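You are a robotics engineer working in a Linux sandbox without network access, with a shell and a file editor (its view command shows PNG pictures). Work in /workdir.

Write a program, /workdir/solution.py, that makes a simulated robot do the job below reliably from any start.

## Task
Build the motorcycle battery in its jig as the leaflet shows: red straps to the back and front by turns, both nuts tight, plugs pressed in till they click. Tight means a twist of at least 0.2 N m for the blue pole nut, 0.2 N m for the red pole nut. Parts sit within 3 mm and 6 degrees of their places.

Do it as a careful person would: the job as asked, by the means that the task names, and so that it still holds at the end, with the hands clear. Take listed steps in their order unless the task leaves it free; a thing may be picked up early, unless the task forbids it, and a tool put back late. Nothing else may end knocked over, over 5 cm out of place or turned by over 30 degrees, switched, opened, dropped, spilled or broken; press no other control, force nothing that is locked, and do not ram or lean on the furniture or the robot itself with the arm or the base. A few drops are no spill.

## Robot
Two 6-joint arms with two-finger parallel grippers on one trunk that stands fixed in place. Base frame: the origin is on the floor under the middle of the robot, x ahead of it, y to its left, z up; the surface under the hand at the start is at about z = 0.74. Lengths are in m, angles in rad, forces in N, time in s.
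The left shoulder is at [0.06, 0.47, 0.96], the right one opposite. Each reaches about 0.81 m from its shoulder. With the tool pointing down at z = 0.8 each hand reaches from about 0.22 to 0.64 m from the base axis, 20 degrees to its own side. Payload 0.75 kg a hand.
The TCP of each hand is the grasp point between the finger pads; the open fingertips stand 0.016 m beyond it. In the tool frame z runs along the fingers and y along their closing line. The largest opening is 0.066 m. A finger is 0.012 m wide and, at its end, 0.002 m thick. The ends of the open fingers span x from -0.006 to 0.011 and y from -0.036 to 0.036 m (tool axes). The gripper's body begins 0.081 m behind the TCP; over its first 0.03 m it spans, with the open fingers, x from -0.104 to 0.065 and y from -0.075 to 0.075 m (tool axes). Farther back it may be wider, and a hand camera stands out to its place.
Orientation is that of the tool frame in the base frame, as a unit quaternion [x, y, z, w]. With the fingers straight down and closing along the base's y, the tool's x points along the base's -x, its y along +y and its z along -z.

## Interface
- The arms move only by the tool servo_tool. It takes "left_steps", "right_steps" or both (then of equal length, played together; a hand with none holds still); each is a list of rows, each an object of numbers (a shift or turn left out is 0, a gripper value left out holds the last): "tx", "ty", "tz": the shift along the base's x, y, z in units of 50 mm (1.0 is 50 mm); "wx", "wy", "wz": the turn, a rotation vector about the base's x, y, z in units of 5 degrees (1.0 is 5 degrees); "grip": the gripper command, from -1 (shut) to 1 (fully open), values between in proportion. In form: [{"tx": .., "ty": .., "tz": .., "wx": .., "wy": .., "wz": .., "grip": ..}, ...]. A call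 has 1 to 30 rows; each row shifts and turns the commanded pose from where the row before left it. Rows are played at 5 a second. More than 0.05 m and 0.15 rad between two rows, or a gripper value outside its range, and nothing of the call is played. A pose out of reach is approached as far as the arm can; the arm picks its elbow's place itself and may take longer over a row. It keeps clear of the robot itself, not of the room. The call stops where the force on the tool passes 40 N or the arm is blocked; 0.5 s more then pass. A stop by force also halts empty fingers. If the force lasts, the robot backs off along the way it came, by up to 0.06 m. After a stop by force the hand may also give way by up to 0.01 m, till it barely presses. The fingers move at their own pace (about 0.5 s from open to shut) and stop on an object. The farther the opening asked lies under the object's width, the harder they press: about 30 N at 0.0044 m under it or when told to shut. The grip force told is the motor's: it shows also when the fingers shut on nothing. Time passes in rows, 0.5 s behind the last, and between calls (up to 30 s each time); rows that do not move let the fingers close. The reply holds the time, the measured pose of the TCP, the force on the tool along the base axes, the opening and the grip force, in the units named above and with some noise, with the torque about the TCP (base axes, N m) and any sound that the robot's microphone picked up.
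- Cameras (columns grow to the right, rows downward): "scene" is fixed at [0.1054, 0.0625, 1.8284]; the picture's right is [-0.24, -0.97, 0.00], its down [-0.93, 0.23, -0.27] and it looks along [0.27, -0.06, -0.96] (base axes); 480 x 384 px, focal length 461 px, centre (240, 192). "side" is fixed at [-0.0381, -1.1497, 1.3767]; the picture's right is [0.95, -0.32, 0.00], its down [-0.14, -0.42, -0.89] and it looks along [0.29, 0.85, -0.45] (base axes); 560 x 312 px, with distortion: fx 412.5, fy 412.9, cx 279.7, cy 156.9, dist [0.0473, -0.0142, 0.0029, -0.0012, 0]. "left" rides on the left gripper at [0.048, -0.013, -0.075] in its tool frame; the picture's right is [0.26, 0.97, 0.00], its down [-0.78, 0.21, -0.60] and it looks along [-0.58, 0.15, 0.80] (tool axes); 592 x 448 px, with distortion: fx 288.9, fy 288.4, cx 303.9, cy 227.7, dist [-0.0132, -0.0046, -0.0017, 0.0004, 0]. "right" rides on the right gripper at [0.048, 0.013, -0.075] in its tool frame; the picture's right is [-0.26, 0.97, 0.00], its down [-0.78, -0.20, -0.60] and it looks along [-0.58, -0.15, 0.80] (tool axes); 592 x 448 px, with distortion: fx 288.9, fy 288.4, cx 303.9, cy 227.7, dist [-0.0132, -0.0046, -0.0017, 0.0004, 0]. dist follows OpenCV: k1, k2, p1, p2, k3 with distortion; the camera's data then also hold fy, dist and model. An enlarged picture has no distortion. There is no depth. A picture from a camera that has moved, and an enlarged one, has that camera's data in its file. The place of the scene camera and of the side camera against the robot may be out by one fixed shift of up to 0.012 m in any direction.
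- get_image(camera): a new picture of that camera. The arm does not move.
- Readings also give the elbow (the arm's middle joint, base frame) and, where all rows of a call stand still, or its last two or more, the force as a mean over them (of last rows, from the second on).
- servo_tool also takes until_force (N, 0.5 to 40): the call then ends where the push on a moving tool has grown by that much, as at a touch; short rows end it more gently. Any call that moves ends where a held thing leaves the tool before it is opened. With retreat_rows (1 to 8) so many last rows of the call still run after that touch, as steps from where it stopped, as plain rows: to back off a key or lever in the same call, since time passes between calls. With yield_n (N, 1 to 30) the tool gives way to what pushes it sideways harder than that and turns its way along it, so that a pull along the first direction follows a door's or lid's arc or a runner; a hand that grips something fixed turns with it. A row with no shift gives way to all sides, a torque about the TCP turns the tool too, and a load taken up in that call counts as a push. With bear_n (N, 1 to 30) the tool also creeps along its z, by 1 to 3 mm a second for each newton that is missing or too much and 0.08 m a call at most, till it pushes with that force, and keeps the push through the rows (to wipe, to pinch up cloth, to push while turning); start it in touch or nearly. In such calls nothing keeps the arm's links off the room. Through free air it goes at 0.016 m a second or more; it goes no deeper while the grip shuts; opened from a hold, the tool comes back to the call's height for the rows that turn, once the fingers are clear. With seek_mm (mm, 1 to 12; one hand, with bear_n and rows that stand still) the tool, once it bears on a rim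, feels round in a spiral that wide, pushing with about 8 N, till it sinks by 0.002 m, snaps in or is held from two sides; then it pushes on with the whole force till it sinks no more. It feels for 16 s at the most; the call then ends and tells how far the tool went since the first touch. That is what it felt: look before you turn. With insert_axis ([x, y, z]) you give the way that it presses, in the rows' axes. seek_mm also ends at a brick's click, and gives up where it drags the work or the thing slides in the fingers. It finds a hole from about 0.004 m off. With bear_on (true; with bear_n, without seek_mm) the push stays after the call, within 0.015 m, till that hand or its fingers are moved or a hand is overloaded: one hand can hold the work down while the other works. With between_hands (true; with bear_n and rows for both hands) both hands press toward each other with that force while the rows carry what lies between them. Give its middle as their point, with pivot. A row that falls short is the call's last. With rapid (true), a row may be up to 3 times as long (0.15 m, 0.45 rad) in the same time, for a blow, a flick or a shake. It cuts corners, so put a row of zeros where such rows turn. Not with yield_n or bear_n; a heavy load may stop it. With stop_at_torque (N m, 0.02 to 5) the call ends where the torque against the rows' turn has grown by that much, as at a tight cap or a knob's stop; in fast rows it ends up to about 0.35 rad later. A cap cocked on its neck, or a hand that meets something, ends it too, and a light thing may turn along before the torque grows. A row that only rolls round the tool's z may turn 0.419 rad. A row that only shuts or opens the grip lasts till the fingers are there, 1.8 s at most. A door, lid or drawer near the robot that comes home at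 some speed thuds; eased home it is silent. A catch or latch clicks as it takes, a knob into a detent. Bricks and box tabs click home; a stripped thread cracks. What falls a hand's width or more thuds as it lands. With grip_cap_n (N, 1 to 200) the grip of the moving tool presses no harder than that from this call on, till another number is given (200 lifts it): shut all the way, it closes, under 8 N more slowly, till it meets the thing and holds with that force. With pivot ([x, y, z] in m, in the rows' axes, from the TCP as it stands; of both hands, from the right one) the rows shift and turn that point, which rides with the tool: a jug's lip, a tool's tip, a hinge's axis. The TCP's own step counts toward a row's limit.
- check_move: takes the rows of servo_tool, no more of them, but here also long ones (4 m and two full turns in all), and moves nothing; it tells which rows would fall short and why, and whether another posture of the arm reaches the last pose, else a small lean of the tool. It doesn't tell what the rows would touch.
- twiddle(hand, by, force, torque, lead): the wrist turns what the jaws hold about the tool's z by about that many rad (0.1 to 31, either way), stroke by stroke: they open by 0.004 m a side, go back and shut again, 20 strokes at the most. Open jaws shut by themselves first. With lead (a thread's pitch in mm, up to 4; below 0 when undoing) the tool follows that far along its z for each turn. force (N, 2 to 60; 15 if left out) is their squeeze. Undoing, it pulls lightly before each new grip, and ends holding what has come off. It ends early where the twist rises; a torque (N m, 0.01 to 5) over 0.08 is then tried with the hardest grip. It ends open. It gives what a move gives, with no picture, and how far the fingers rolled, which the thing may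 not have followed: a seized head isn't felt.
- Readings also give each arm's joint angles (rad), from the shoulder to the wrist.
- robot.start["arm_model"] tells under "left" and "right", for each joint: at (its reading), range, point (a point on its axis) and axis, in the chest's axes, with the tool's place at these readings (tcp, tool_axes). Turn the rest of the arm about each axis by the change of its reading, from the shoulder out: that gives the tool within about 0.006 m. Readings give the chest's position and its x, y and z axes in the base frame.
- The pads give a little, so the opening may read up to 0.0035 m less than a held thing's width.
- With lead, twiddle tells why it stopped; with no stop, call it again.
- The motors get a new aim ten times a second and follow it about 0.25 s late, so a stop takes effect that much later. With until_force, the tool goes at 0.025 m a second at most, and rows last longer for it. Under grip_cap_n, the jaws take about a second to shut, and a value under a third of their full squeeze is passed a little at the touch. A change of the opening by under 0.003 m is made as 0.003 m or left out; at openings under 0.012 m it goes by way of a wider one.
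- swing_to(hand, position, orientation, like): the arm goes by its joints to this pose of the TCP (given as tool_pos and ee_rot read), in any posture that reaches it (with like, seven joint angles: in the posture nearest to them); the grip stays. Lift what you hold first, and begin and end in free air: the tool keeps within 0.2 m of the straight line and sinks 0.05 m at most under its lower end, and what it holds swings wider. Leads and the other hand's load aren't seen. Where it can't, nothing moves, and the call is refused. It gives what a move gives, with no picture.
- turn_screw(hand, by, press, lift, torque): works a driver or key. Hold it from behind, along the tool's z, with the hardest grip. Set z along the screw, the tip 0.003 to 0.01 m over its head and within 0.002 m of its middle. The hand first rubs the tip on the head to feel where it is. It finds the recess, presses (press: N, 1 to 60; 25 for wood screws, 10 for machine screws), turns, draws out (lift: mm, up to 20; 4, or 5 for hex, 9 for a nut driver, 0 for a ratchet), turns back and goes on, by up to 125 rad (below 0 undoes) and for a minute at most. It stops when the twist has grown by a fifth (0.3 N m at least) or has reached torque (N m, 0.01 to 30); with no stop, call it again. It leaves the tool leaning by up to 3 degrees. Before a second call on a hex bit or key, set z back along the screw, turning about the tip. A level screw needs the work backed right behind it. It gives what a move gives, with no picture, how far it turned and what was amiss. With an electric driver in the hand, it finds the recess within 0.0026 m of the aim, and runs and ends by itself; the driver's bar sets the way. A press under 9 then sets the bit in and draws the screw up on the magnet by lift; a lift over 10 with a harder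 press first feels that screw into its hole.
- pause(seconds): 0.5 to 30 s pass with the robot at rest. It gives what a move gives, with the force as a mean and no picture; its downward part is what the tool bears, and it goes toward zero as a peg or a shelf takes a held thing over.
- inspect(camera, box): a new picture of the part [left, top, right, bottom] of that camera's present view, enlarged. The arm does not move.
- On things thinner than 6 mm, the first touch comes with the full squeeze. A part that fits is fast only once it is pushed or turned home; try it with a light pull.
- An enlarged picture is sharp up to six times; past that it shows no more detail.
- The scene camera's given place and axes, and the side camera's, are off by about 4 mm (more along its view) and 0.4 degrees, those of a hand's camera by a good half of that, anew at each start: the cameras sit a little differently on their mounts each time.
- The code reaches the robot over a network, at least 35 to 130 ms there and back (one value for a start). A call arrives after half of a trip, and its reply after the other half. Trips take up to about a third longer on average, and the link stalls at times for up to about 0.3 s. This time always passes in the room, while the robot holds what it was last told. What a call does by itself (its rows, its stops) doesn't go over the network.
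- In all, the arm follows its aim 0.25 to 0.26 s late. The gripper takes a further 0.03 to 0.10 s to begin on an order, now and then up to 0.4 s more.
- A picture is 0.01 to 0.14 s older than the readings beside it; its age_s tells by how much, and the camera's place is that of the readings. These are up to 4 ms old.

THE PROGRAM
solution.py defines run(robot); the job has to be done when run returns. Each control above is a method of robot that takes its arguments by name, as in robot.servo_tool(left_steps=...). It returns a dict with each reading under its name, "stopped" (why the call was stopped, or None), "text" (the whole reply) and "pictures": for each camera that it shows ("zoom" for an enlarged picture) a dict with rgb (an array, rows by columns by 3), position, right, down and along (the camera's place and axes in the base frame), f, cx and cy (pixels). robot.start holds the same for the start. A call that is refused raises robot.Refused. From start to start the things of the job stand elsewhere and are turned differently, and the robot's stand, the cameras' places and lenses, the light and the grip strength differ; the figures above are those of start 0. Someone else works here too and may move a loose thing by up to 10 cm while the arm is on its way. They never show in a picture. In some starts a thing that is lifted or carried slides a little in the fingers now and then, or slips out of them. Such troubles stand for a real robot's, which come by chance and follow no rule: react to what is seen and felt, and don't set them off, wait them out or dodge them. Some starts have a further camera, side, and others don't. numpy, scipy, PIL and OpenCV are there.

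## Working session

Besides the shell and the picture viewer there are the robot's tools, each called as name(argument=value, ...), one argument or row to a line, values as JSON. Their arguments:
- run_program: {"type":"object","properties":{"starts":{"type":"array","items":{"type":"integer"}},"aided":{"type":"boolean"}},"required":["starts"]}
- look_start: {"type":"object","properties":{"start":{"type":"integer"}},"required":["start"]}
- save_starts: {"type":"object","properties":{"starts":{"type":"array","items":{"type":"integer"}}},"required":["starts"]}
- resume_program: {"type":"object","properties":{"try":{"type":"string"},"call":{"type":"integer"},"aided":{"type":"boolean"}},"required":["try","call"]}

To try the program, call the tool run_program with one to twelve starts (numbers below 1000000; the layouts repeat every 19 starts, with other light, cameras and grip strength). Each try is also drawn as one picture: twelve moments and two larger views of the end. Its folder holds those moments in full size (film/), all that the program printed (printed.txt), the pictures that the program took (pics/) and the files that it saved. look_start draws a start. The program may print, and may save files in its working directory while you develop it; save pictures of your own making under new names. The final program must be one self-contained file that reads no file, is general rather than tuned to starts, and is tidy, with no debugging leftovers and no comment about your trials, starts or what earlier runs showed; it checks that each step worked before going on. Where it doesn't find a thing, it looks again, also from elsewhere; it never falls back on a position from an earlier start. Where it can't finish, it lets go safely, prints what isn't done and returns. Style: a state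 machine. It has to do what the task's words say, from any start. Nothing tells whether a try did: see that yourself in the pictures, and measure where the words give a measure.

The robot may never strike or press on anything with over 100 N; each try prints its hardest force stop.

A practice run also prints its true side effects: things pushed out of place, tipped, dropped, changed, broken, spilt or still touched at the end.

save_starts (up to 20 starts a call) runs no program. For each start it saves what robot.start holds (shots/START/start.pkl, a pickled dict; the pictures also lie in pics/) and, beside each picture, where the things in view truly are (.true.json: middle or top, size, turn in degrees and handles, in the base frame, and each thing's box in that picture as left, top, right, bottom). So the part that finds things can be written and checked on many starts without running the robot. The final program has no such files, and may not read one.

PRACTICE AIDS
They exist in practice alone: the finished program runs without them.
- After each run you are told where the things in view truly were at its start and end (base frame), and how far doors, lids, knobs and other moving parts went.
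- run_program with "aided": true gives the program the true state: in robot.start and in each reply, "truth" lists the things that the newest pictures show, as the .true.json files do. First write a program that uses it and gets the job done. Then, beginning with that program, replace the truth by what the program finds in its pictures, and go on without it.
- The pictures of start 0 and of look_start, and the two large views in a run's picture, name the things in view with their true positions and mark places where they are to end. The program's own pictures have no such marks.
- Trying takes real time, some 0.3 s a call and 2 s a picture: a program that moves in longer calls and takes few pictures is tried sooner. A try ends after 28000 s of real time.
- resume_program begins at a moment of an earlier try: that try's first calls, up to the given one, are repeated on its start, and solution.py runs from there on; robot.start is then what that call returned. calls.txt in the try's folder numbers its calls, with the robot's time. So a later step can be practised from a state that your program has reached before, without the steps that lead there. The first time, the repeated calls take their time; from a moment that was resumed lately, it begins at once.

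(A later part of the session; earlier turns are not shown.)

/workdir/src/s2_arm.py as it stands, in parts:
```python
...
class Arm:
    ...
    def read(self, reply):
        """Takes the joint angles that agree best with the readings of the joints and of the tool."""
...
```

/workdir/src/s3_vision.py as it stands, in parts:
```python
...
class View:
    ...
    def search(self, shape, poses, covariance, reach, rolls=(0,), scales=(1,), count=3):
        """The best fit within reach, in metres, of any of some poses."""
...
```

View /workdir/runs/041_start96/film.png

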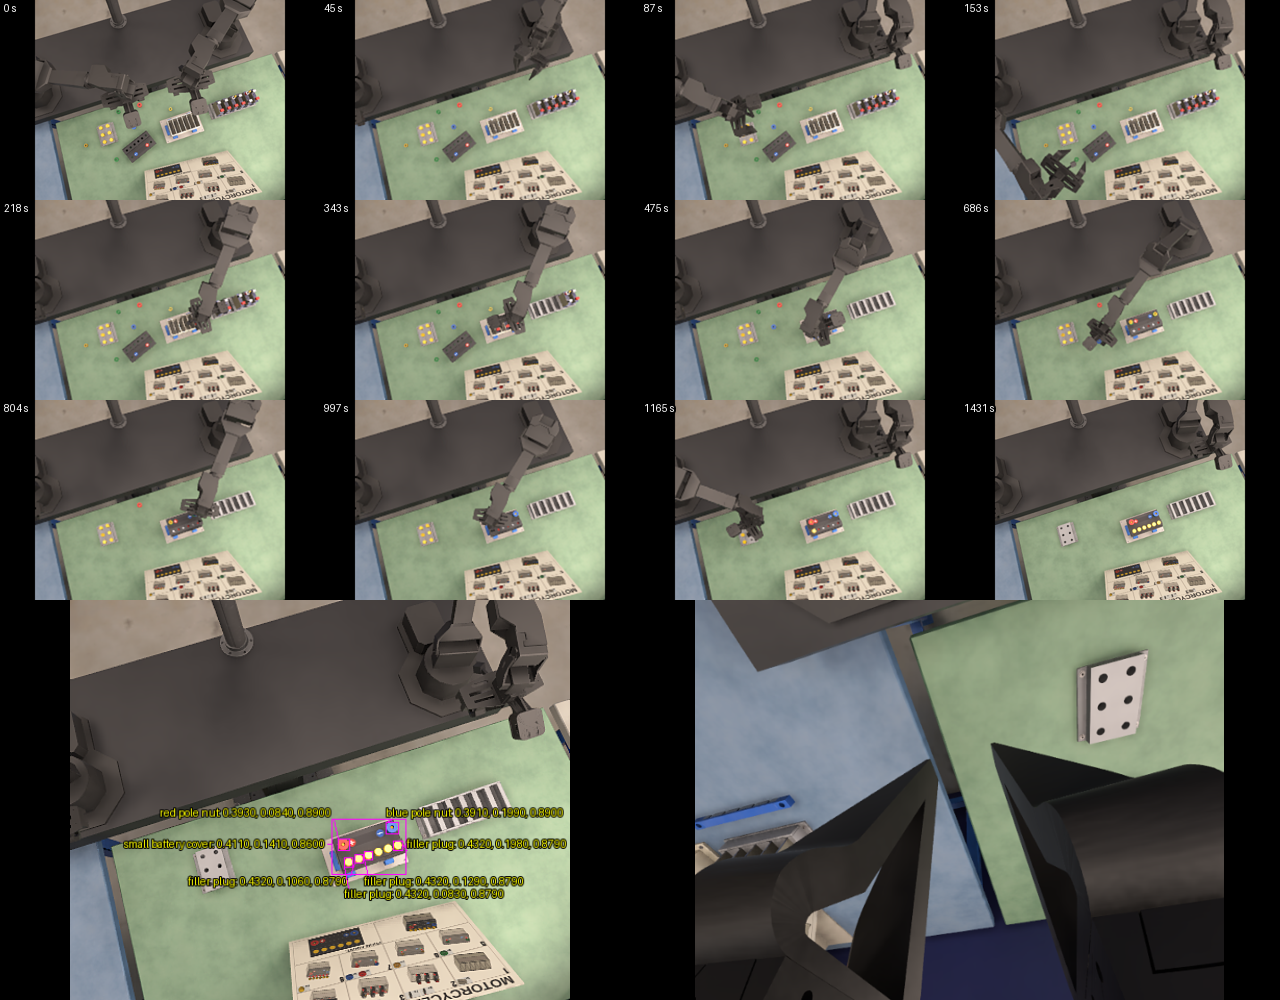

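```bash
cd /workdir; cat runs/041_start96/pics/830_zoom.json | cut -c1-600; ls runs/041_start96/pics | wc -l; python3 - <<'E'
from PIL import Image
print(Image.open('runs/041_start96/film/11_1431s.png').size, Image.open('runs/041_start96/pics/830_zoom.png').size)
E
ls runs/041_start96/pics/*.png | tail -12; head -3 runs/041_start96/calls.txt
```

```text
{"position": [0.4234, 0.1505, 1.0022], "right": [-0.9893, 0.1455, -0.0047], "down": [0.114, 0.7945, 0.5965], "along": [0.0906, 0.5896, -0.8026], "f": 776.6, "cx": 310.8, "cy": 451.4, "age_s": 0.113}
328
(640, 400) (592, 450)
runs/041_start96/pics/752_zoom.png
runs/041_start96/pics/758_zoom.png
runs/041_start96/pics/769_zoom.png
runs/041_start96/pics/770_zoom.png
runs/041_start96/pics/788_zoom.png
runs/041_start96/pics/789_zoom.png
runs/041_start96/pics/794_zoom.png
runs/041_start96/pics/802_zoom.png
runs/041_start96/pics/812_zoom.png
runs/041_start96/pics/822_zoom.png
runs/041_start96/pics/823_zoom.png
runs/041_start96/pics/830_zoom.png
1 2.8 s servo_tool
2 6.1 s servo_tool
3 6.1 s get_image
```

```bash
cd /workdir; cat > dev/ends.py <<'E'
"""montage of the last views of the battery in some runs"""
import sys,glob,cv2,numpy as np
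rows=[]
for d in sorted(sum((glob.glob('/workdir/runs/'+a+'*') for a in sys.argv[1:]),[])):
    P=sorted(glob.glob(d+'/pics/*.png'),key=lambda p:int(p.split('/')[-1].split('_')[0]))
    ims=[cv2.resize(cv2.imread(p),(330,250),interpolation=cv2.INTER_AREA) for p in P[-2:]]
    cv2.putText(ims[0],d.split('/')[-1],(4,18),0,0.6,(0,0,0),4); cv2.putText(ims[0],d.split('/')[-1],(4,18),0,0.6,(0,255,255),1)
    rows.append(np.hstack(ims))
while len(rows)%2: rows.append(rows[0]*0)
cv2.imwrite('/workdir/pics/s.png',np.vstack([np.hstack(rows[i:i+2]) for i in range(0,len(rows),2)]))
E
python3 dev/ends.py 041; python3 - <<'E'
import glob,cv2,numpy as np
P=sorted(glob.glob('/workdir/runs/041_start96/pics/*.png'),key=lambda p:int(p.split('/')[-1].split('_')[0]))
P=[p for p in P if 235<int(p.split('/')[-1].split('_')[0])<330][:20]
ims=[cv2.resize(cv2.imread(p),(260,197),interpolation=cv2.INTER_AREA) for p in P]
for im,p in zip(ims,P): cv2.putText(im,p.split('/')[-1][:-4],(4,18),0,0.6,(0,255,255),2)
while len(ims)%5: ims.append(ims[0]*0)
cv2.imwrite('/workdir/pics/t.png',np.vstack([np.hstack(ims[i:i+5]) for i in range(0,len(ims),5)]))
E
```

```text
(no output)
```

View /workdir/pics/s.png

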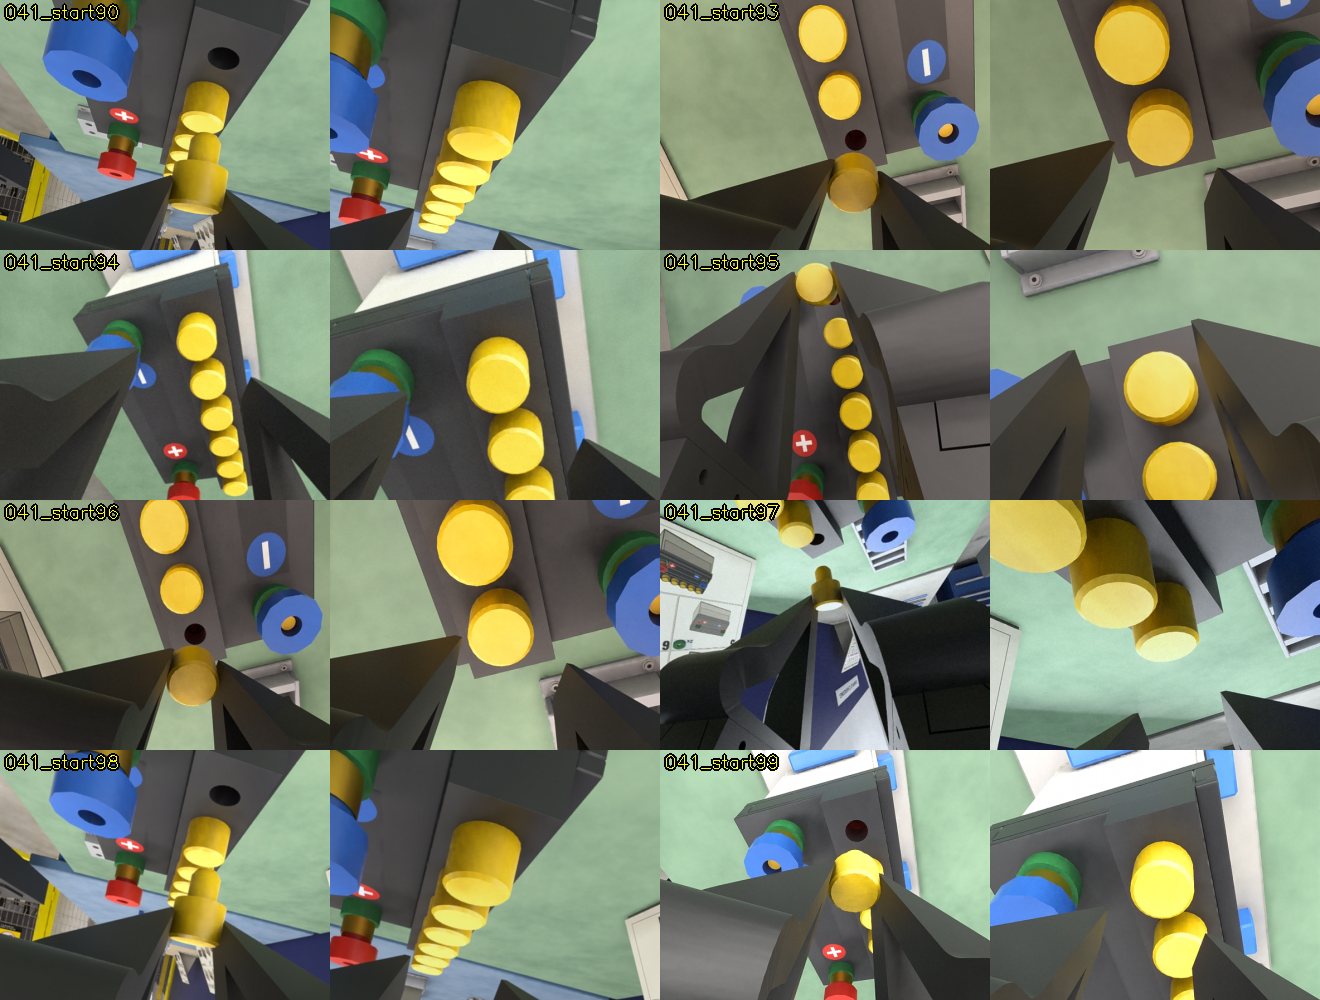

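View /workdir/pics/t.png

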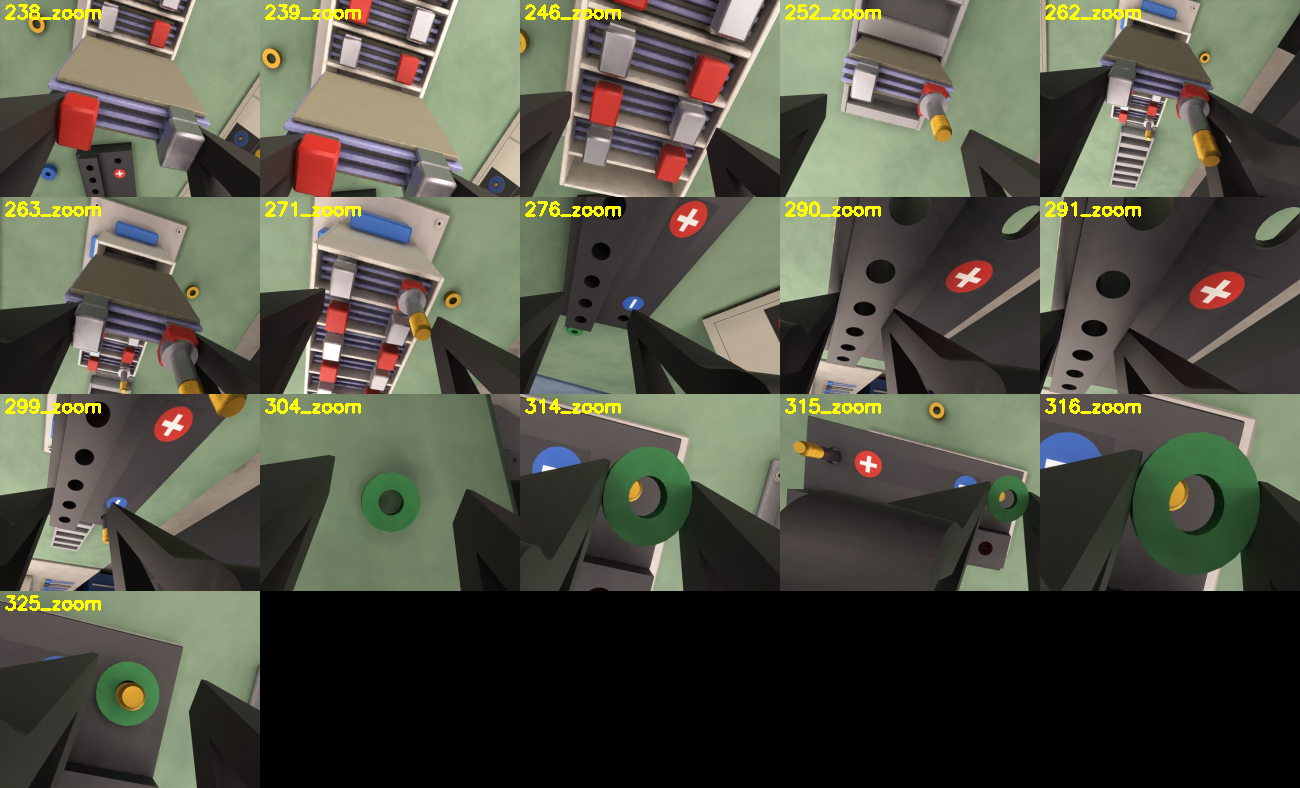

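```bash
cd /workdir; python3 - <<'E'
import glob,re,numpy as np
for d in sorted(glob.glob('runs/040*')+glob.glob('runs/038*')):
    L=open(d+'/log.txt').read().split('\n'); on=False; out=[]
    for l in L:
        if l.startswith('# =='): on='TIGHTEN' in l; free=[]; fin=[]
        if not on: continue
        m=re.search(r' T(-?[\d.]+) o([\d.]+)',l)
        if m and 'stop_at=' in l: free.append(float(m[1]))
        elif m and re.search(r'3x\[0(\.0)?, 0(\.0)?, 0(\.0)?, 0(\.0)?, 0(\.0)?, -3',l): fin.append(float(m[1]))
        if l.startswith('# screw_on'): out.append('free med %.2f max %.2f | %s %s'%(np.median(free[:-1]),np.max(free[:-1]),fin[-5:],' '.join(l.split()[2:5])))
    print(d[5:],*out,sep='\n   ')
E
```

```text
038_start77
   free med 0.03 max 0.06 | [0.22, 0.26, 0.26, 0.32, 0.4] True lean 0
   free med 0.03 max 0.05 | [0.2, 0.24, 0.25, 0.25, 0.35] True lean 0
038_start78
   free med 0.03 max 0.07 | [0.21, 0.26, 0.32, 0.29, 0.34] True lean 0
   free med 0.03 max 0.06 | [0.21, 0.28, 0.36] True lean 0
038_start79
   free med 0.04 max 0.07 | [0.26, 0.27, 0.32, 0.31, 0.41] True lean 0
   free med 0.04 max 0.09 | [0.0, 0.17, 0.26, 0.34, 0.41] True lean 14
038_start80
   free med 0.03 max 0.05 | [-0.08, 0.08, 0.25, 0.32, 0.37] True lean 0
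   free med 0.03 max 0.07 | [0.24, 0.31, 0.24, 0.34] True lean 0
038_start81
   free med 0.04 max 0.06 | [0.26, 0.28, 0.22, 0.27, 0.42] True lean 0
   free med 0.04 max 0.10 | [0.23, 0.26, 0.31, 0.35] True lean 0
038_start82
   free med 0.02 max 0.04 | [0.16, 0.25, 0.28, 0.33, 0.35] True lean 0
   free med 0.02 max 0.07 | [0.24, 0.27, 0.27, 0.33, 0.39] True lean 0
038_start83
   free med 0.02 max 0.06 | [0.14, 0.2, 0.26, 0.33] True lean 0
   free med 0.03 max 0.06 | [0.15, 0.23, 0.28, 0.28, 0.37] True lean 0
038_start84
   free med 0.04 max 0.08 | [0.14, 0.23, 0.28, 0.33] True lean 0
   free med 0.04 max 0.14 | [0.24, 0.26, 0.26, 0.32, 0.45] True lean 20
040_start76
   free med 0.03 max 0.06 | [0.09, 0.21, 0.29, 0.33] True lean 0
   free med 0.02 max 0.04 | [0.19, 0.35] True lean 0
040_start85
   free med 0.03 max 0.10 | [0.16, 0.21, 0.25, 0.32, 0.38] True lean 0
   free med 0.04 max 0.15 | [0.21, 0.27, 0.25, 0.34, 0.3] True lean 14
040_start86
   free med 0.03 max 0.06 | [0.25, 0.3, 0.28, 0.33, 0.37] True lean 0
   free med 0.03 max 0.07 | [0.15, 0.25, 0.3, 0.27, 0.34] True lean 0
040_start87
040_start88
   free med 0.04 max 0.07 | [0.1, 0.05, 0.06, 0.17, 0.34] True lean 0
   free med 0.03 max 0.08 | [0.03, 0.17, 0.27, 0.31, 0.39] True lean 14
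040_start89
   free med 0.02 max 0.06 | [0.23, 0.29, 0.31, 0.3, 0.34] True lean 0
   free med 0.04 max 0.06 | [0.18, 0.25, 0.22, 0.29, 0.37] True lean 14
040_start91
   free med 0.02 max 0.05 | [0.26, 0.27, 0.32, 0.31, 0.35] True lean 5
   free med 0.02 max 0.08 | [0.29, 0.3, 0.31, 0.31, 0.33] True lean 0
040_start92
   free med 0.04 max 0.07 | [0.21, 0.22, 0.26, 0.31, 0.35] True lean 0
   free med 0.04 max 0.15 | [0.28, 0.33, 0.32, 0.24, 0.49] True lean 25
```

run_program(
  starts=[100,101,102,103,104,105,106,107],
  aided=false,
)

```text
start 100: the program ran to its end; ended at 1427 s after 734 calls; force stops 0; side effects: none; picture: runs/042_start100/film.png
truly, at the start (base frame, m): minus end group middle [0.39, 0.302, 0.816], turned -90.0 degrees; small plate group middle [0.39, 0.41, 0.8], turned -90.0 degrees; small plate group middle [0.39, 0.23, 0.8], turned -90.0 degrees; small plate group middle [0.39, 0.338, 0.8], turned -90.0 degrees; small plate group middle [0.39, 0.266, 0.8], turned -90.0 degrees; plus end group middle [0.39, 0.374, 0.816], turned 90.0 degrees; small battery cover middle [0.545, -0.305, 0.758], turned 92.0 degrees; post seal middle [0.491, -0.024, 0.744], turned 79.0 degrees; terminal bush middle [0.25, 0.012, 0.744], turned -24.0 degrees; post seal middle [0.308, -0.051, 0.744], turned 8.0 degrees; terminal bush middle [0.31, 0.137, 0.744], turned 137.0 degrees; blue pole nut middle [0.282, -0.216, 0.747], turned -140.0 degrees; red pole nut middle [0.227, -0.105, 0.747], turned -92.0 degrees; filler plug middle [0.294, -0.313, 0.759], turned -90.0 degrees; filler plug middle [0.33, -0.313, 0.759], turned -90.0 degrees; filler plug middle [0.366, -0.313, 0.759], turned -90.0 degrees
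truly, at the end (base frame, m): minus end group middle [0.41, 0.099, 0.823], turned -90.0 degrees; small plate group middle [0.41, 0.029, 0.806], turned 90.0 degrees; small plate group middle [0.41, 0.053, 0.806], turned -90.0 degrees; small plate group middle [0.41, 0.076, 0.806], turned 90.0 degrees; small plate group middle [0.41, 0.007, 0.806], turned -90.0 degrees; plus end group middle [0.411, -0.017, 0.823], turned 89.0 degrees; small battery cover middle [0.411, 0.041, 0.86], turned -90.0 degrees; post seal middle [0.392, -0.017, 0.87], turned 4.0 degrees; terminal bush middle [0.392, -0.017, 0.878], turned -151.0 degrees; post seal middle [0.391, 0.099, 0.87], turned -107.0 degrees; terminal bush middle [0.391, 0.099, 0.878], turned 61.0 degrees; blue pole nut middle [0.391, 0.099, 0.89], turned 134.0 degrees; red pole nut middle [0.392, -0.017, 0.89], turned 109.0 degrees; filler plug middle [0.432, 0.029, 0.879], turned -150.0 degrees; filler plug middle [0.432, 0.006, 0.879], turned 30.0 degrees; filler plug middle [0.432, -0.017, 0.879], turned 29.0 degrees
bush on the plus post: the part is not where it was
The battery is built.

start 101: the program ran to its end; ended at 2388 s after 975 calls; force stops 0; side effects: mb nut blue on the floor; picture: runs/042_start101/film.png
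truly, at the start (base frame, m): minus end group middle [0.39, 0.352, 0.816], turned -90.0 degrees; small plate group middle [0.39, 0.46, 0.8], turned -90.0 degrees; small plate group middle [0.39, 0.28, 0.8], turned -90.0 degrees; small plate group middle [0.39, 0.388, 0.8], turned -90.0 degrees; small plate group middle [0.39, 0.316, 0.8], turned -90.0 degrees; plus end group middle [0.39, 0.424, 0.816], turned 90.0 degrees; small battery cover middle [0.477, -0.177, 0.758], turned 100.0 degrees; post seal middle [0.223, -0.28, 0.744], turned 173.0 degrees; terminal bush middle [0.228, -0.122, 0.744], turned 140.0 degrees; post seal middle [0.397, -0.06, 0.744], turned 34.0 degrees; terminal bush middle [0.443, -0.287, 0.744], turned -51.0 degrees; blue pole nut middle [0.274, -0.066, 0.747], turned -120.0 degrees; red pole nut middle [0.271, -0.141, 0.747], turned -71.0 degrees; filler plug middle [0.294, -0.263, 0.759], turned -90.0 degrees; filler plug middle [0.33, -0.263, 0.759], turned -90.0 degrees; filler plug middle [0.366, -0.263, 0.759], turned -90.0 degrees
truly, at the end (base frame, m): minus end group middle [0.409, 0.148, 0.822], turned -90.0 degrees; small plate group middle [0.41, 0.079, 0.806], turned 91.0 degrees; small plate group middle [0.409, 0.102, 0.806], turned -90.0 degrees; small plate group middle [0.41, 0.125, 0.806], turned 90.0 degrees; small plate group middle [0.41, 0.056, 0.806], turned -90.0 degrees; plus end group middle [0.409, 0.033, 0.822], turned 90.0 degrees; small battery cover middle [0.41, 0.09, 0.86], turned -90.0 degrees; post seal middle [0.39, 0.033, 0.87], turned 52.0 degrees; terminal bush middle [0.39, 0.148, 0.878], turned 92.0 degrees; post seal middle [0.39, 0.148, 0.87], turned 46.0 degrees; terminal bush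 middle [0.389, 0.033, 0.878], turned 5.0 degrees; blue pole nut middle [-0.846, -0.187, 0.012], turned -8.0 degrees; red pole nut middle [0.271, -0.141, 0.747], turned -71.0 degrees; filler plug middle [0.294, -0.263, 0.759], turned -90.0 degrees; filler plug middle [0.33, -0.263, 0.759], turned -90.0 degrees; filler plug middle [0.366, -0.263, 0.759], turned -90.0 degrees
plus end group in cell 6: the part slipped from the fingers
plus end group in cell 6: the part slipped from the fingers
plus end group in cell 6: the part slipped from the fingers
cover: the part slipped from the fingers
bush on the plus post: the part is not where it was
blue nut on the minus post: the part is not where it was
blue nut on the minus post: the part is not where it was
blue nut on the minus post: no way to move the part
blue nut on the minus post: no way to move the part
blue nut on the minus post: the part is not where it was
blue nut on the minus post: the part is not where it was
blue nut on the minus post: the part is not where it was
blue nut on the minus post: no way to move the part
Not done: blue nut on the minus post, red nut on the plus post, plug in cell 6, plug in cell 5, plug in cell 4, plug in cell 3, plug in cell 2, plug in cell 1

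start 102: the program ran to its end; ended at 1527 s after 793 calls; force stops 0; side effects: none; picture: runs/042_start102/film.png
truly, at the start (base frame, m): minus end group middle [0.39, 0.402, 0.816], turned -90.0 degrees; small plate group middle [0.39, 0.51, 0.8], turned -90.0 degrees; small plate group middle [0.39, 0.33, 0.8], turned -90.0 degrees; small plate group middle [0.39, 0.438, 0.8], turned -90.0 degrees; small plate group middle [0.39, 0.366, 0.8], turned -90.0 degrees; plus end group middle [0.39, 0.474, 0.816], turned 90.0 degrees; small battery cover middle [0.574, -0.096, 0.758], turned -165.0 degrees; post seal middle [0.365, -0.007, 0.744], turned -58.0 degrees; terminal bush middle [0.45, -0.241, 0.744], turned 79.0 degrees; post seal middle [0.235, 0.134, 0.744], turned -78.0 degrees; terminal bush middle [0.248, 0.047, 0.744], turned 102.0 degrees; blue pole nut middle [0.298, -0.039, 0.747], turned -114.0 degrees; red pole nut middle [0.457, -0.169, 0.747], turned -93.0 degrees; filler plug middle [0.294, -0.213, 0.759], turned -90.0 degrees; filler plug middle [0.33, -0.213, 0.759], turned -90.0 degrees; filler plug middle [0.366, -0.213, 0.759], turned -90.0 degrees
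truly, at the end (base frame, m): minus end group middle [0.41, 0.197, 0.823], turned -90.0 degrees; small plate group middle [0.41, 0.129, 0.806], turned 91.0 degrees; small plate group middle [0.41, 0.152, 0.806], turned -90.0 degrees; small plate group middle [0.41, 0.175, 0.806], turned 90.0 degrees; small plate group middle [0.409, 0.106, 0.806], turned -90.0 degrees; plus end group middle [0.41, 0.083, 0.823], turned 89.0 degrees; small battery cover middle [0.411, 0.14, 0.86], turned -90.0 degrees; post seal middle [0.391, 0.083, 0.87], turned -49.0 degrees; terminal bush middle [0.391, 0.083, 0.878], turned -124.0 degrees; post seal middle [0.391, 0.197, 0.87], turned 66.0 degrees; terminal bush middle [0.391, 0.197, 0.878], turned 49.0 degrees; blue pole nut middle [0.391, 0.197, 0.89], turned -20.0 degrees; red pole nut middle [0.391, 0.083, 0.89], turned 11.0 degrees; filler plug middle [0.432, 0.129, 0.879], turned -104.0 degrees; filler plug middle [0.432, 0.106, 0.879], turned -107.0 degrees; filler plug middle [0.432, 0.083, 0.879], turned 119.0 degrees
bush on the minus post: the part is not where it was
The battery is built.

start 103: the program ran to its end; ended at 2061 s after 1114 calls; force stops 0; side effects: none; picture: runs/042_start103/film.png
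truly, at the start (base frame, m): minus end group middle [0.54, 0.402, 0.816], turned -90.0 degrees; small plate group middle [0.54, 0.51, 0.8], turned -90.0 degrees; small plate group middle [0.54, 0.33, 0.8], turned -90.0 degrees; small plate group middle [0.54, 0.438, 0.8], turned -90.0 degrees; small plate group middle [0.54, 0.366, 0.8], turned -90.0 degrees; plus end group middle [0.54, 0.474, 0.816], turned 90.0 degrees; small battery cover middle [0.674, -0.129, 0.758], turned 59.0 degrees; post seal middle [0.46, 0.131, 0.744], turned 81.0 degrees; terminal bush middle [0.585, -0.299, 0.744], turned -150.0 degrees; post seal middle [0.461, -0.02, 0.744], turned -92.0 degrees; terminal bush middle [0.656, 0.198, 0.744], turned -22.0 degrees; blue pole nut middle [0.465, -0.076, 0.747], turned -82.0 degrees; red pole nut middle [0.394, -0.116, 0.747], turned -107.0 degrees; filler plug middle [0.444, -0.213, 0.759], turned -90.0 degrees; filler plug middle [0.48, -0.213, 0.759], turned -90.0 degrees; filler plug middle [0.516, -0.213, 0.759], turned -90.0 degrees
truly, at the end (base frame, m): minus end group middle [0.561, 0.197, 0.823], turned -91.0 degrees; small plate group middle [0.561, 0.128, 0.806], turned 90.0 degrees; small plate group middle [0.561, 0.151, 0.806], turned -90.0 degrees; small plate group middle [0.56, 0.174, 0.806], turned 90.0 degrees; small plate group middle [0.561, 0.105, 0.806], turned -90.0 degrees; plus end group middle [0.561, 0.081, 0.823], turned 90.0 degrees; small battery cover middle [0.561, 0.139, 0.86], turned -90.0 degrees; post seal middle [0.541, 0.197, 0.87], turned -28.0 degrees; terminal bush middle [0.542, 0.081, 0.878], turned 137.0 degrees; post seal middle [0.542, 0.081, 0.87], turned -147.0 degrees; terminal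 bush middle [0.541, 0.197, 0.878], turned 83.0 degrees; blue pole nut middle [0.542, 0.197, 0.89], turned -152.0 degrees; red pole nut middle [0.542, 0.081, 0.89], turned -159.0 degrees; filler plug middle [0.582, 0.127, 0.879], turned 5.0 degrees; filler plug middle [0.582, 0.104, 0.879], turned 1.0 degrees; filler plug middle [0.581, 0.081, 0.879], turned 30.0 degrees
The battery is built.

start 104: the program ran to its end; ended at 1705 s after 893 calls; force stops 0; side effects: none; picture: runs/042_start104/film.png
truly, at the start (base frame, m): minus end group middle [0.44, 0.352, 0.816], turned -90.0 degrees; small plate group middle [0.44, 0.46, 0.8], turned -90.0 degrees; small plate group middle [0.44, 0.28, 0.8], turned -90.0 degrees; small plate group middle [0.44, 0.388, 0.8], turned -90.0 degrees; small plate group middle [0.44, 0.316, 0.8], turned -90.0 degrees; plus end group middle [0.44, 0.424, 0.816], turned 90.0 degrees; small battery cover middle [0.514, -0.106, 0.758], turned -109.0 degrees; post seal middle [0.591, -0.248, 0.744], turned -89.0 degrees; terminal bush middle [0.514, -0.231, 0.744], turned -51.0 degrees; post seal middle [0.347, -0.113, 0.744], turned 18.0 degrees; terminal bush middle [0.416, -0.363, 0.744], turned 158.0 degrees; blue pole nut middle [0.312, -0.166, 0.747], turned -100.0 degrees; red pole nut middle [0.417, -0.154, 0.747], turned -63.0 degrees; filler plug middle [0.344, -0.263, 0.759], turned -90.0 degrees; filler plug middle [0.38, -0.263, 0.759], turned -90.0 degrees; filler plug middle [0.416, -0.263, 0.759], turned -90.0 degrees
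truly, at the end (base frame, m): minus end group middle [0.46, 0.147, 0.823], turned -91.0 degrees; small plate group middle [0.46, 0.079, 0.806], turned 91.0 degrees; small plate group middle [0.46, 0.102, 0.806], turned -90.0 degrees; small plate group middle [0.461, 0.125, 0.806], turned 90.0 degrees; small plate group middle [0.46, 0.055, 0.806], turned -90.0 degrees; plus end group middle [0.461, 0.032, 0.823], turned 90.0 degrees; small battery cover middle [0.46, 0.09, 0.86], turned -90.0 degrees; post seal middle [0.442, 0.032, 0.87], turned -44.0 degrees; terminal bush middle [0.441, 0.147, 0.878], turned -45.0 degrees; post seal middle [0.441, 0.147, 0.87], turned 80.0 degrees; terminal bush middle [0.442, 0.032, 0.878], turned 120.0 degrees; blue pole nut middle [0.441, 0.147, 0.89], turned 164.0 degrees; red pole nut middle [0.442, 0.032, 0.89], turned -135.0 degrees; filler plug middle [0.481, 0.078, 0.879], turned 17.0 degrees; filler plug middle [0.481, 0.055, 0.879], turned -106.0 degrees; filler plug middle [0.481, 0.032, 0.879], turned -8.0 degrees
plate group in cell 2: the part slipped from the fingers
bush on the minus post: the part is not where it was
plug in cell 2: the part slipped from the fingers
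The battery is built.

start 105: the program ran to its end; ended at 1695 s after 874 calls; force stops 0; side effects: none; picture: runs/042_start105/film.png
truly, at the start (base frame, m): minus end group middle [0.39, 0.402, 0.816], turned -90.0 degrees; small plate group middle [0.39, 0.51, 0.8], turned -90.0 degrees; small plate group middle [0.39, 0.33, 0.8], turned -90.0 degrees; small plate group middle [0.39, 0.438, 0.8], turned -90.0 degrees; small plate group middle [0.39, 0.366, 0.8], turned -90.0 degrees; plus end group middle [0.39, 0.474, 0.816], turned 90.0 degrees; small battery cover middle [0.585, -0.268, 0.758], turned -49.0 degrees; post seal middle [0.248, 0.259, 0.744], turned -14.0 degrees; terminal bush middle [0.229, -0.215, 0.744], turned -43.0 degrees; post seal middle [0.504, 0.247, 0.744], turned 99.0 degrees; terminal bush middle [0.28, -0.048, 0.744], turned 108.0 degrees; blue pole nut middle [0.238, -0.064, 0.747], turned -82.0 degrees; red pole nut middle [0.471, -0.053, 0.747], turned 66.0 degrees; filler plug middle [0.294, -0.213, 0.759], turned -90.0 degrees; filler plug middle [0.33, -0.213, 0.759], turned -90.0 degrees; filler plug middle [0.366, -0.213, 0.759], turned -90.0 degrees
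truly, at the end (base frame, m): minus end group middle [0.41, 0.197, 0.823], turned -90.0 degrees; small plate group middle [0.41, 0.128, 0.806], turned 90.0 degrees; small plate group middle [0.411, 0.151, 0.806], turned -90.0 degrees; small plate group middle [0.41, 0.175, 0.806], turned 90.0 degrees; small plate group middle [0.41, 0.105, 0.806], turned -89.0 degrees; plus end group middle [0.41, 0.083, 0.823], turned 90.0 degrees; small battery cover middle [0.411, 0.14, 0.86], turned -90.0 degrees; post seal middle [0.391, 0.083, 0.87], turned -178.0 degrees; terminal bush middle [0.391, 0.083, 0.878], turned -144.0 degrees; post seal middle [0.391, 0.197, 0.87], turned 8.0 degrees; terminal bush middle [0.39, 0.197, 0.878], turned -46.0 degrees; blue pole nut middle [0.391, 0.197, 0.89], turned -59.0 degrees; red pole nut middle [0.391, 0.083, 0.89], turned -15.0 degrees; filler plug middle [0.432, 0.129, 0.879], turned -134.0 degrees; filler plug middle [0.432, 0.106, 0.879], turned 15.0 degrees; filler plug middle [0.432, 0.083, 0.879], turned 14.0 degrees
seal on the minus post: the part is not at its seat
seal on the minus post: the part is not at its seat
The battery is built.

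start 106: the program ran to its end; ended at 1366 s after 761 calls; force stops 0; side effects: none; picture: runs/042_start106/film.png
truly, at the start (base frame, m): minus end group middle [0.44, 0.302, 0.816], turned -90.0 degrees; small plate group middle [0.44, 0.41, 0.8], turned -90.0 degrees; small plate group middle [0.44, 0.23, 0.8], turned -90.0 degrees; small plate group middle [0.44, 0.338, 0.8], turned -90.0 degrees; small plate group middle [0.44, 0.266, 0.8], turned -90.0 degrees; plus end group middle [0.44, 0.374, 0.816], turned 90.0 degrees; small battery cover middle [0.535, -0.168, 0.758], turned 126.0 degrees; post seal middle [0.31, 0.068, 0.744], turned 66.0 degrees; terminal bush middle [0.65, -0.306, 0.744], turned 167.0 degrees; post seal middle [0.325, 0.209, 0.744], turned 101.0 degrees; terminal bush middle [0.552, 0.003, 0.744], turned 147.0 degrees; blue pole nut middle [0.383, -0.186, 0.747], turned -55.0 degrees; red pole nut middle [0.353, -0.109, 0.747], turned -103.0 degrees; filler plug middle [0.344, -0.313, 0.759], turned -90.0 degrees; filler plug middle [0.38, -0.313, 0.759], turned -90.0 degrees; filler plug middle [0.416, -0.313, 0.759], turned -90.0 degrees
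truly, at the end (base frame, m): minus end group middle [0.46, 0.098, 0.823], turned -91.0 degrees; small plate group middle [0.46, 0.029, 0.806], turned 90.0 degrees; small plate group middle [0.459, 0.052, 0.806], turned -90.0 degrees; small plate group middle [0.46, 0.075, 0.806], turned 90.0 degrees; small plate group middle [0.46, 0.007, 0.806], turned -90.0 degrees; plus end group middle [0.46, -0.017, 0.823], turned 89.0 degrees; small battery cover middle [0.461, 0.041, 0.86], turned -90.0 degrees; post seal middle [0.441, 0.099, 0.87], turned 110.0 degrees; terminal bush middle [0.441, 0.099, 0.878], turned 152.0 degrees; post seal middle [0.441, -0.016, 0.87], turned -173.0 degrees; terminal bush middle [0.441, -0.016, 0.878], turned 157.0 degrees; blue pole nut middle [0.441, 0.099, 0.89], turned 57.0 degrees; red pole nut middle [0.441, -0.017, 0.89], turned 163.0 degrees; filler plug middle [0.482, 0.029, 0.879], turned -105.0 degrees; filler plug middle [0.482, 0.006, 0.879], turned 29.0 degrees; filler plug middle [0.482, -0.017, 0.879], turned -16.0 degrees
The battery is built.

start 107: the program ran to its end; ended at 1520 s after 806 calls; force stops 0; side effects: none; picture: runs/042_start107/film.png
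truly, at the start (base frame, m): minus end group middle [0.44, 0.302, 0.816], turned -90.0 degrees; small plate group middle [0.44, 0.41, 0.8], turned -90.0 degrees; small plate group middle [0.44, 0.23, 0.8], turned -90.0 degrees; small plate group middle [0.44, 0.338, 0.8], turned -90.0 degrees; small plate group middle [0.44, 0.266, 0.8], turned -90.0 degrees; plus end group middle [0.44, 0.374, 0.816], turned 90.0 degrees; small battery cover middle [0.651, -0.31, 0.758], turned 147.0 degrees; post seal middle [0.592, -0.03, 0.744], turned -65.0 degrees; terminal bush middle [0.319, -0.124, 0.744], turned 161.0 degrees; post seal middle [0.591, 0.085, 0.744], turned 121.0 degrees; terminal bush middle [0.329, 0.123, 0.744], turned 123.0 degrees; blue pole nut middle [0.441, -0.157, 0.747], turned -88.0 degrees; red pole nut middle [0.375, -0.134, 0.747], turned -51.0 degrees; filler plug middle [0.344, -0.313, 0.759], turned -90.0 degrees; filler plug middle [0.38, -0.313, 0.759], turned -90.0 degrees; filler plug middle [0.416, -0.313, 0.759], turned -90.0 degrees
truly, at the end (base frame, m): minus end group middle [0.46, 0.099, 0.823], turned -90.0 degrees; small plate group middle [0.462, 0.029, 0.806], turned 90.0 degrees; small plate group middle [0.46, 0.052, 0.806], turned -90.0 degrees; small plate group middle [0.461, 0.075, 0.806], turned 90.0 degrees; small plate group middle [0.46, 0.006, 0.806], turned -90.0 degrees; plus end group middle [0.461, -0.017, 0.823], turned 89.0 degrees; small battery cover middle [0.461, 0.04, 0.86], turned -90.0 degrees; post seal middle [0.442, -0.017, 0.87], turned -139.0 degrees; terminal bush middle [0.442, -0.016, 0.878], turned -155.0 degrees; post seal middle [0.441, 0.098, 0.87], turned -145.0 degrees; terminal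 bush middle [0.441, 0.098, 0.878], turned 168.0 degrees; blue pole nut middle [0.441, 0.099, 0.89], turned -157.0 degrees; red pole nut middle [0.442, -0.016, 0.89], turned -144.0 degrees; filler plug middle [0.482, 0.029, 0.879], turned -105.0 degrees; filler plug middle [0.482, 0.006, 0.879], turned 31.0 degrees; filler plug middle [0.482, -0.017, 0.879], turned -15.0 degrees
bush on the minus post: the part is not where it was
plug in cell 6: the part is not where it was
The battery is built.
```

View /workdir/runs/042_start101/film.png

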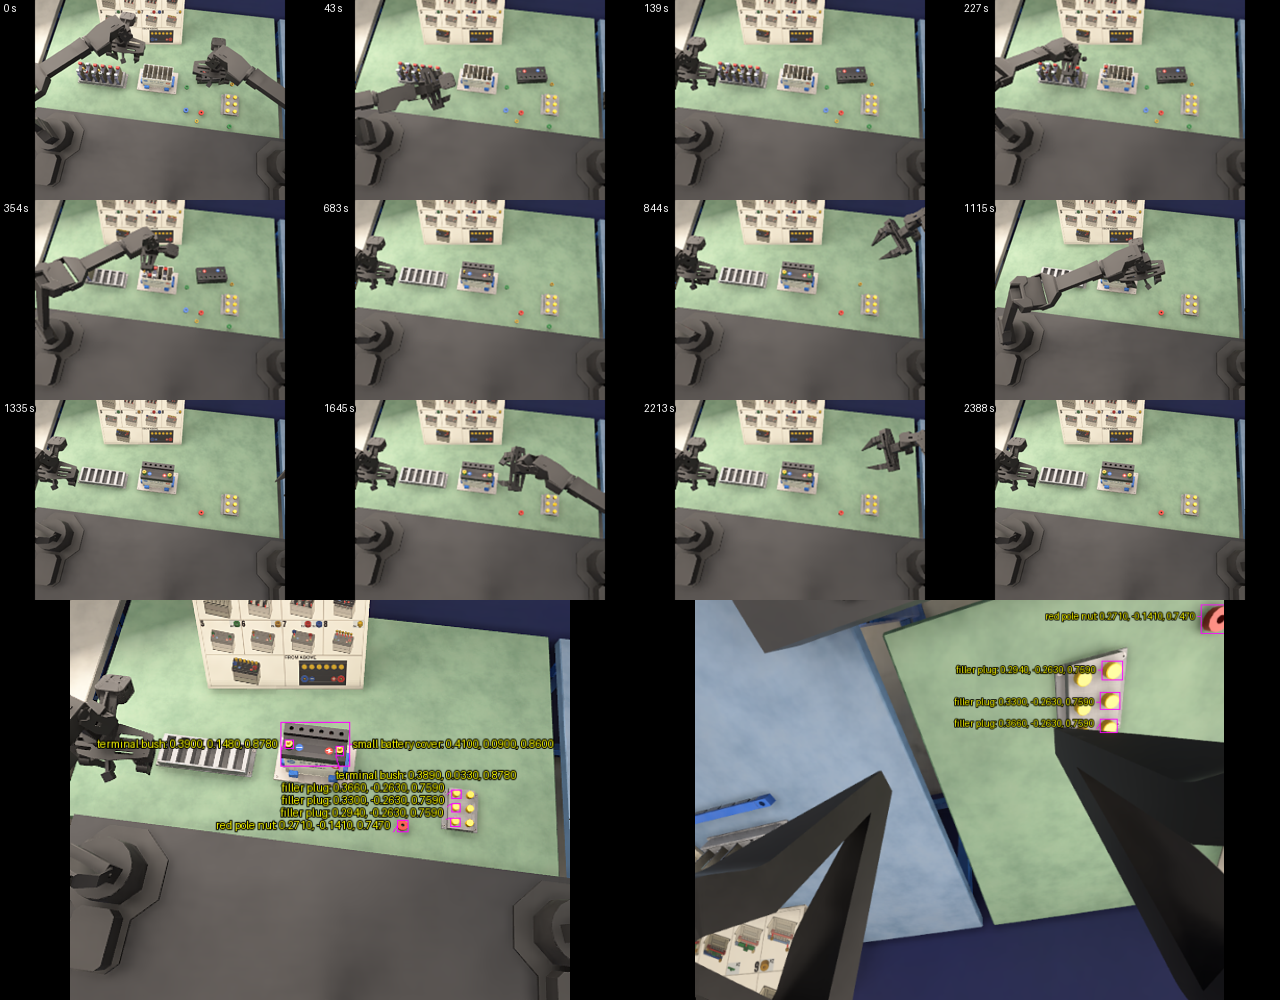

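```bash
cd /workdir; cp solution.py solution_v041.py; cp -r src src_v041; ls runs/042_start101/film; ls runs/042_start101/pics/*.png | sed 's/.*\///; s/.png//' | tr '\n' ' ' | cut -c1-3500
```

```text
00_0s.png
01_43s.png
02_139s.png
03_227s.png
04_354s.png
05_683s.png
06_844s.png
07_1115s.png
08_1335s.png
09_1645s.png
10_2213s.png
11_2388s.png
000_left 000_right 000_scene 000_side 004_scene 005_zoom 006_scene 008_left 009_zoom 013_left 014_zoom 018_zoom 019_zoom 022_zoom 024_zoom 027_zoom 030_zoom 032_zoom 035_zoom 039_right 040_zoom 043_right 044_zoom 050_zoom 051_zoom 055_zoom 058_zoom 060_zoom 064_zoom 067_zoom 069_zoom 073_left 074_zoom 075_zoom 076_zoom 077_zoom 078_zoom 079_zoom 080_zoom 084_right 085_zoom 086_zoom 087_zoom 088_zoom 089_zoom 090_zoom 091_zoom 095_left 096_zoom 097_zoom 098_zoom 1000_zoom 1001_zoom 1002_zoom 1003_zoom 1004_zoom 1006_right 1007_zoom 1008_zoom 1009_zoom 100_zoom 1010_scene 1011_zoom 1012_zoom 1013_zoom 1014_zoom 1015_zoom 1016_zoom 1017_zoom 1018_zoom 1019_zoom 101_zoom 1021_right 1024_left 1027_right 1028_zoom 1029_zoom 102_zoom 1030_zoom 1033_left 1034_zoom 1036_left 1039_right 1040_zoom 106_right 107_zoom 108_zoom 114_zoom 125_zoom 126_zoom 134_zoom 139_zoom 150_zoom 151_zoom 158_zoom 165_zoom 175_zoom 176_zoom 186_zoom 192_zoom 205_zoom 206_zoom 213_zoom 220_zoom 231_zoom 232_zoom 243_zoom 248_zoom 261_left 262_zoom 263_zoom 267_right 268_zoom 274_zoom 283_left 284_zoom 289_left 290_zoom 294_zoom 304_zoom 305_left 310_left 311_zoom 317_zoom 326_zoom 329_zoom 330_zoom 345_zoom 350_right 365_right 366_zoom 370_right 380_right 381_zoom 390_right 398_zoom 410_zoom 411_zoom 412_zoom 420_zoom 427_zoom 438_zoom 439_zoom 440_zoom 449_zoom 456_zoom 457_zoom 466_zoom 467_zoom 468_zoom 475_zoom 481_zoom 482_right 487_right 488_zoom 492_zoom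 501_zoom 502_zoom 503_zoom 512_zoom 519_zoom 520_left 525_right 526_zoom 527_zoom 528_zoom 529_zoom 530_zoom 534_left 538_right 539_zoom 540_zoom 541_zoom 542_zoom 543_zoom 544_zoom 547_left 548_zoom 551_right 552_zoom 554_right 555_zoom 561_zoom 562_left 563_zoom 567_left 568_zoom 569_zoom 570_zoom 573_right 574_zoom 575_zoom 579_left 580_zoom 581_zoom 582_zoom 584_left 585_zoom 586_zoom 589_right 590_zoom 591_zoom 592_zoom 593_zoom 594_zoom 595_zoom 599_left 601_left 602_zoom 603_scene 604_zoom 605_zoom 606_zoom 607_zoom 608_zoom 609_zoom 610_zoom 612_left 613_zoom 614_zoom 615_zoom 618_right 619_zoom 620_zoom 621_zoom 622_zoom 625_right 626_zoom 627_zoom 628_zoom 631_left 633_left 634_zoom 637_right 638_zoom 639_zoom 640_zoom 641_zoom 642_zoom 644_zoom 645_zoom 647_right 648_zoom 649_zoom 650_zoom 652_right 653_zoom 654_zoom 655_zoom 656_zoom 659_left 662_right 663_zoom 664_zoom 665_zoom 669_left 672_right 673_zoom 674_zoom 675_zoom 676_zoom 677_zoom 678_scene 679_zoom 680_zoom 681_zoom 682_zoom 683_zoom 684_zoom 685_zoom 686_zoom 687_zoom 690_left 692_left 693_zoom 696_right 697_zoom 698_zoom 699_zoom 700_zoom 702_zoom 703_zoom 704_zoom 705_zoom 706_zoom 708_right 709_zoom 710_zoom 711_zoom 714_left 715_zoom 716_zoom 717_zoom 718_zoom 721_right 722_zoom 724_right 725_zoom 726_zoom 727_zoom 729_zoom 730_zoom 731_zoom 732_zoom 735_right 736_zoom 737_zoom 738_zoom 741_left 742_zoom 743_zoom 744_zoom 750_zoom 751_right 756_right 757_zoom 758_zoom 759_zoom 762_left 763_zoom 764_zoom 767_right 768_zoom 769_zoom 770_zoom 771_zoom 772_zoom 773_zoom 776_left 777_zoom 778_zoom 781_right 782_zoom 783_zoom 784_zoom 785_zoom 786_zoom 789_right 790_zoom 791_zoom 792_zoom 793_zoom 794_zoom 795_zoom 796_zoom 797_zoom 798_zoom 799_zoom 800_zoom 803_left 804_zoom 805_zoom 806_zoom 807_zoom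 808_scene 809_zoom 810_zoom 811_zoom 812_zoom 813_zoom 814_zoom 815_zoom 816_zoom 817_zoom 820_right 821_zoom 822_zoom 823_zoom 824_zoom 825_zoom 826_zoom 827_zoom 828_zoom 831_left 832_zoom 833_zoom 834_zoom 836_left 837_zoom 839_zoom 84
```

```bash
cd /workdir; cat > dev/pm.py <<'E'
"""montage of a run's own pictures a..b"""
import sys,glob,cv2,numpy as np,json
run,a,b=sys.argv[1],int(sys.argv[2]),int(sys.argv[3]); cols=int(sys.argv[4]) if len(sys.argv)>4 else 5
num=lambda p:int(p.split('/')[-1].split('_')[0])
P=[p for p in sorted(glob.glob(f'/workdir/runs/{run}/pics/*.png'),key=num) if a<=num(p)<=b]
w=1400//cols; ims=[cv2.resize(cv2.imread(p),(w,w*448//592),interpolation=cv2.INTER_AREA) for p in P]
for im,p in zip(ims,P): cv2.putText(im,p.split('/')[-1][:-4],(4,18),0,0.6,(0,0,0),4); cv2.putText(im,p.split('/')[-1][:-4],(4,18),0,0.6,(0,255,255),1)
while len(ims)%cols: ims.append(ims[0]*0)
cv2.imwrite('/workdir/pics/s.png',np.vstack([np.hstack(ims[i:i+cols]) for i in range(0,len(ims),cols)]))
E
python3 dev/pm.py 042_start101 243 420 6
```

```text
(no output)
```

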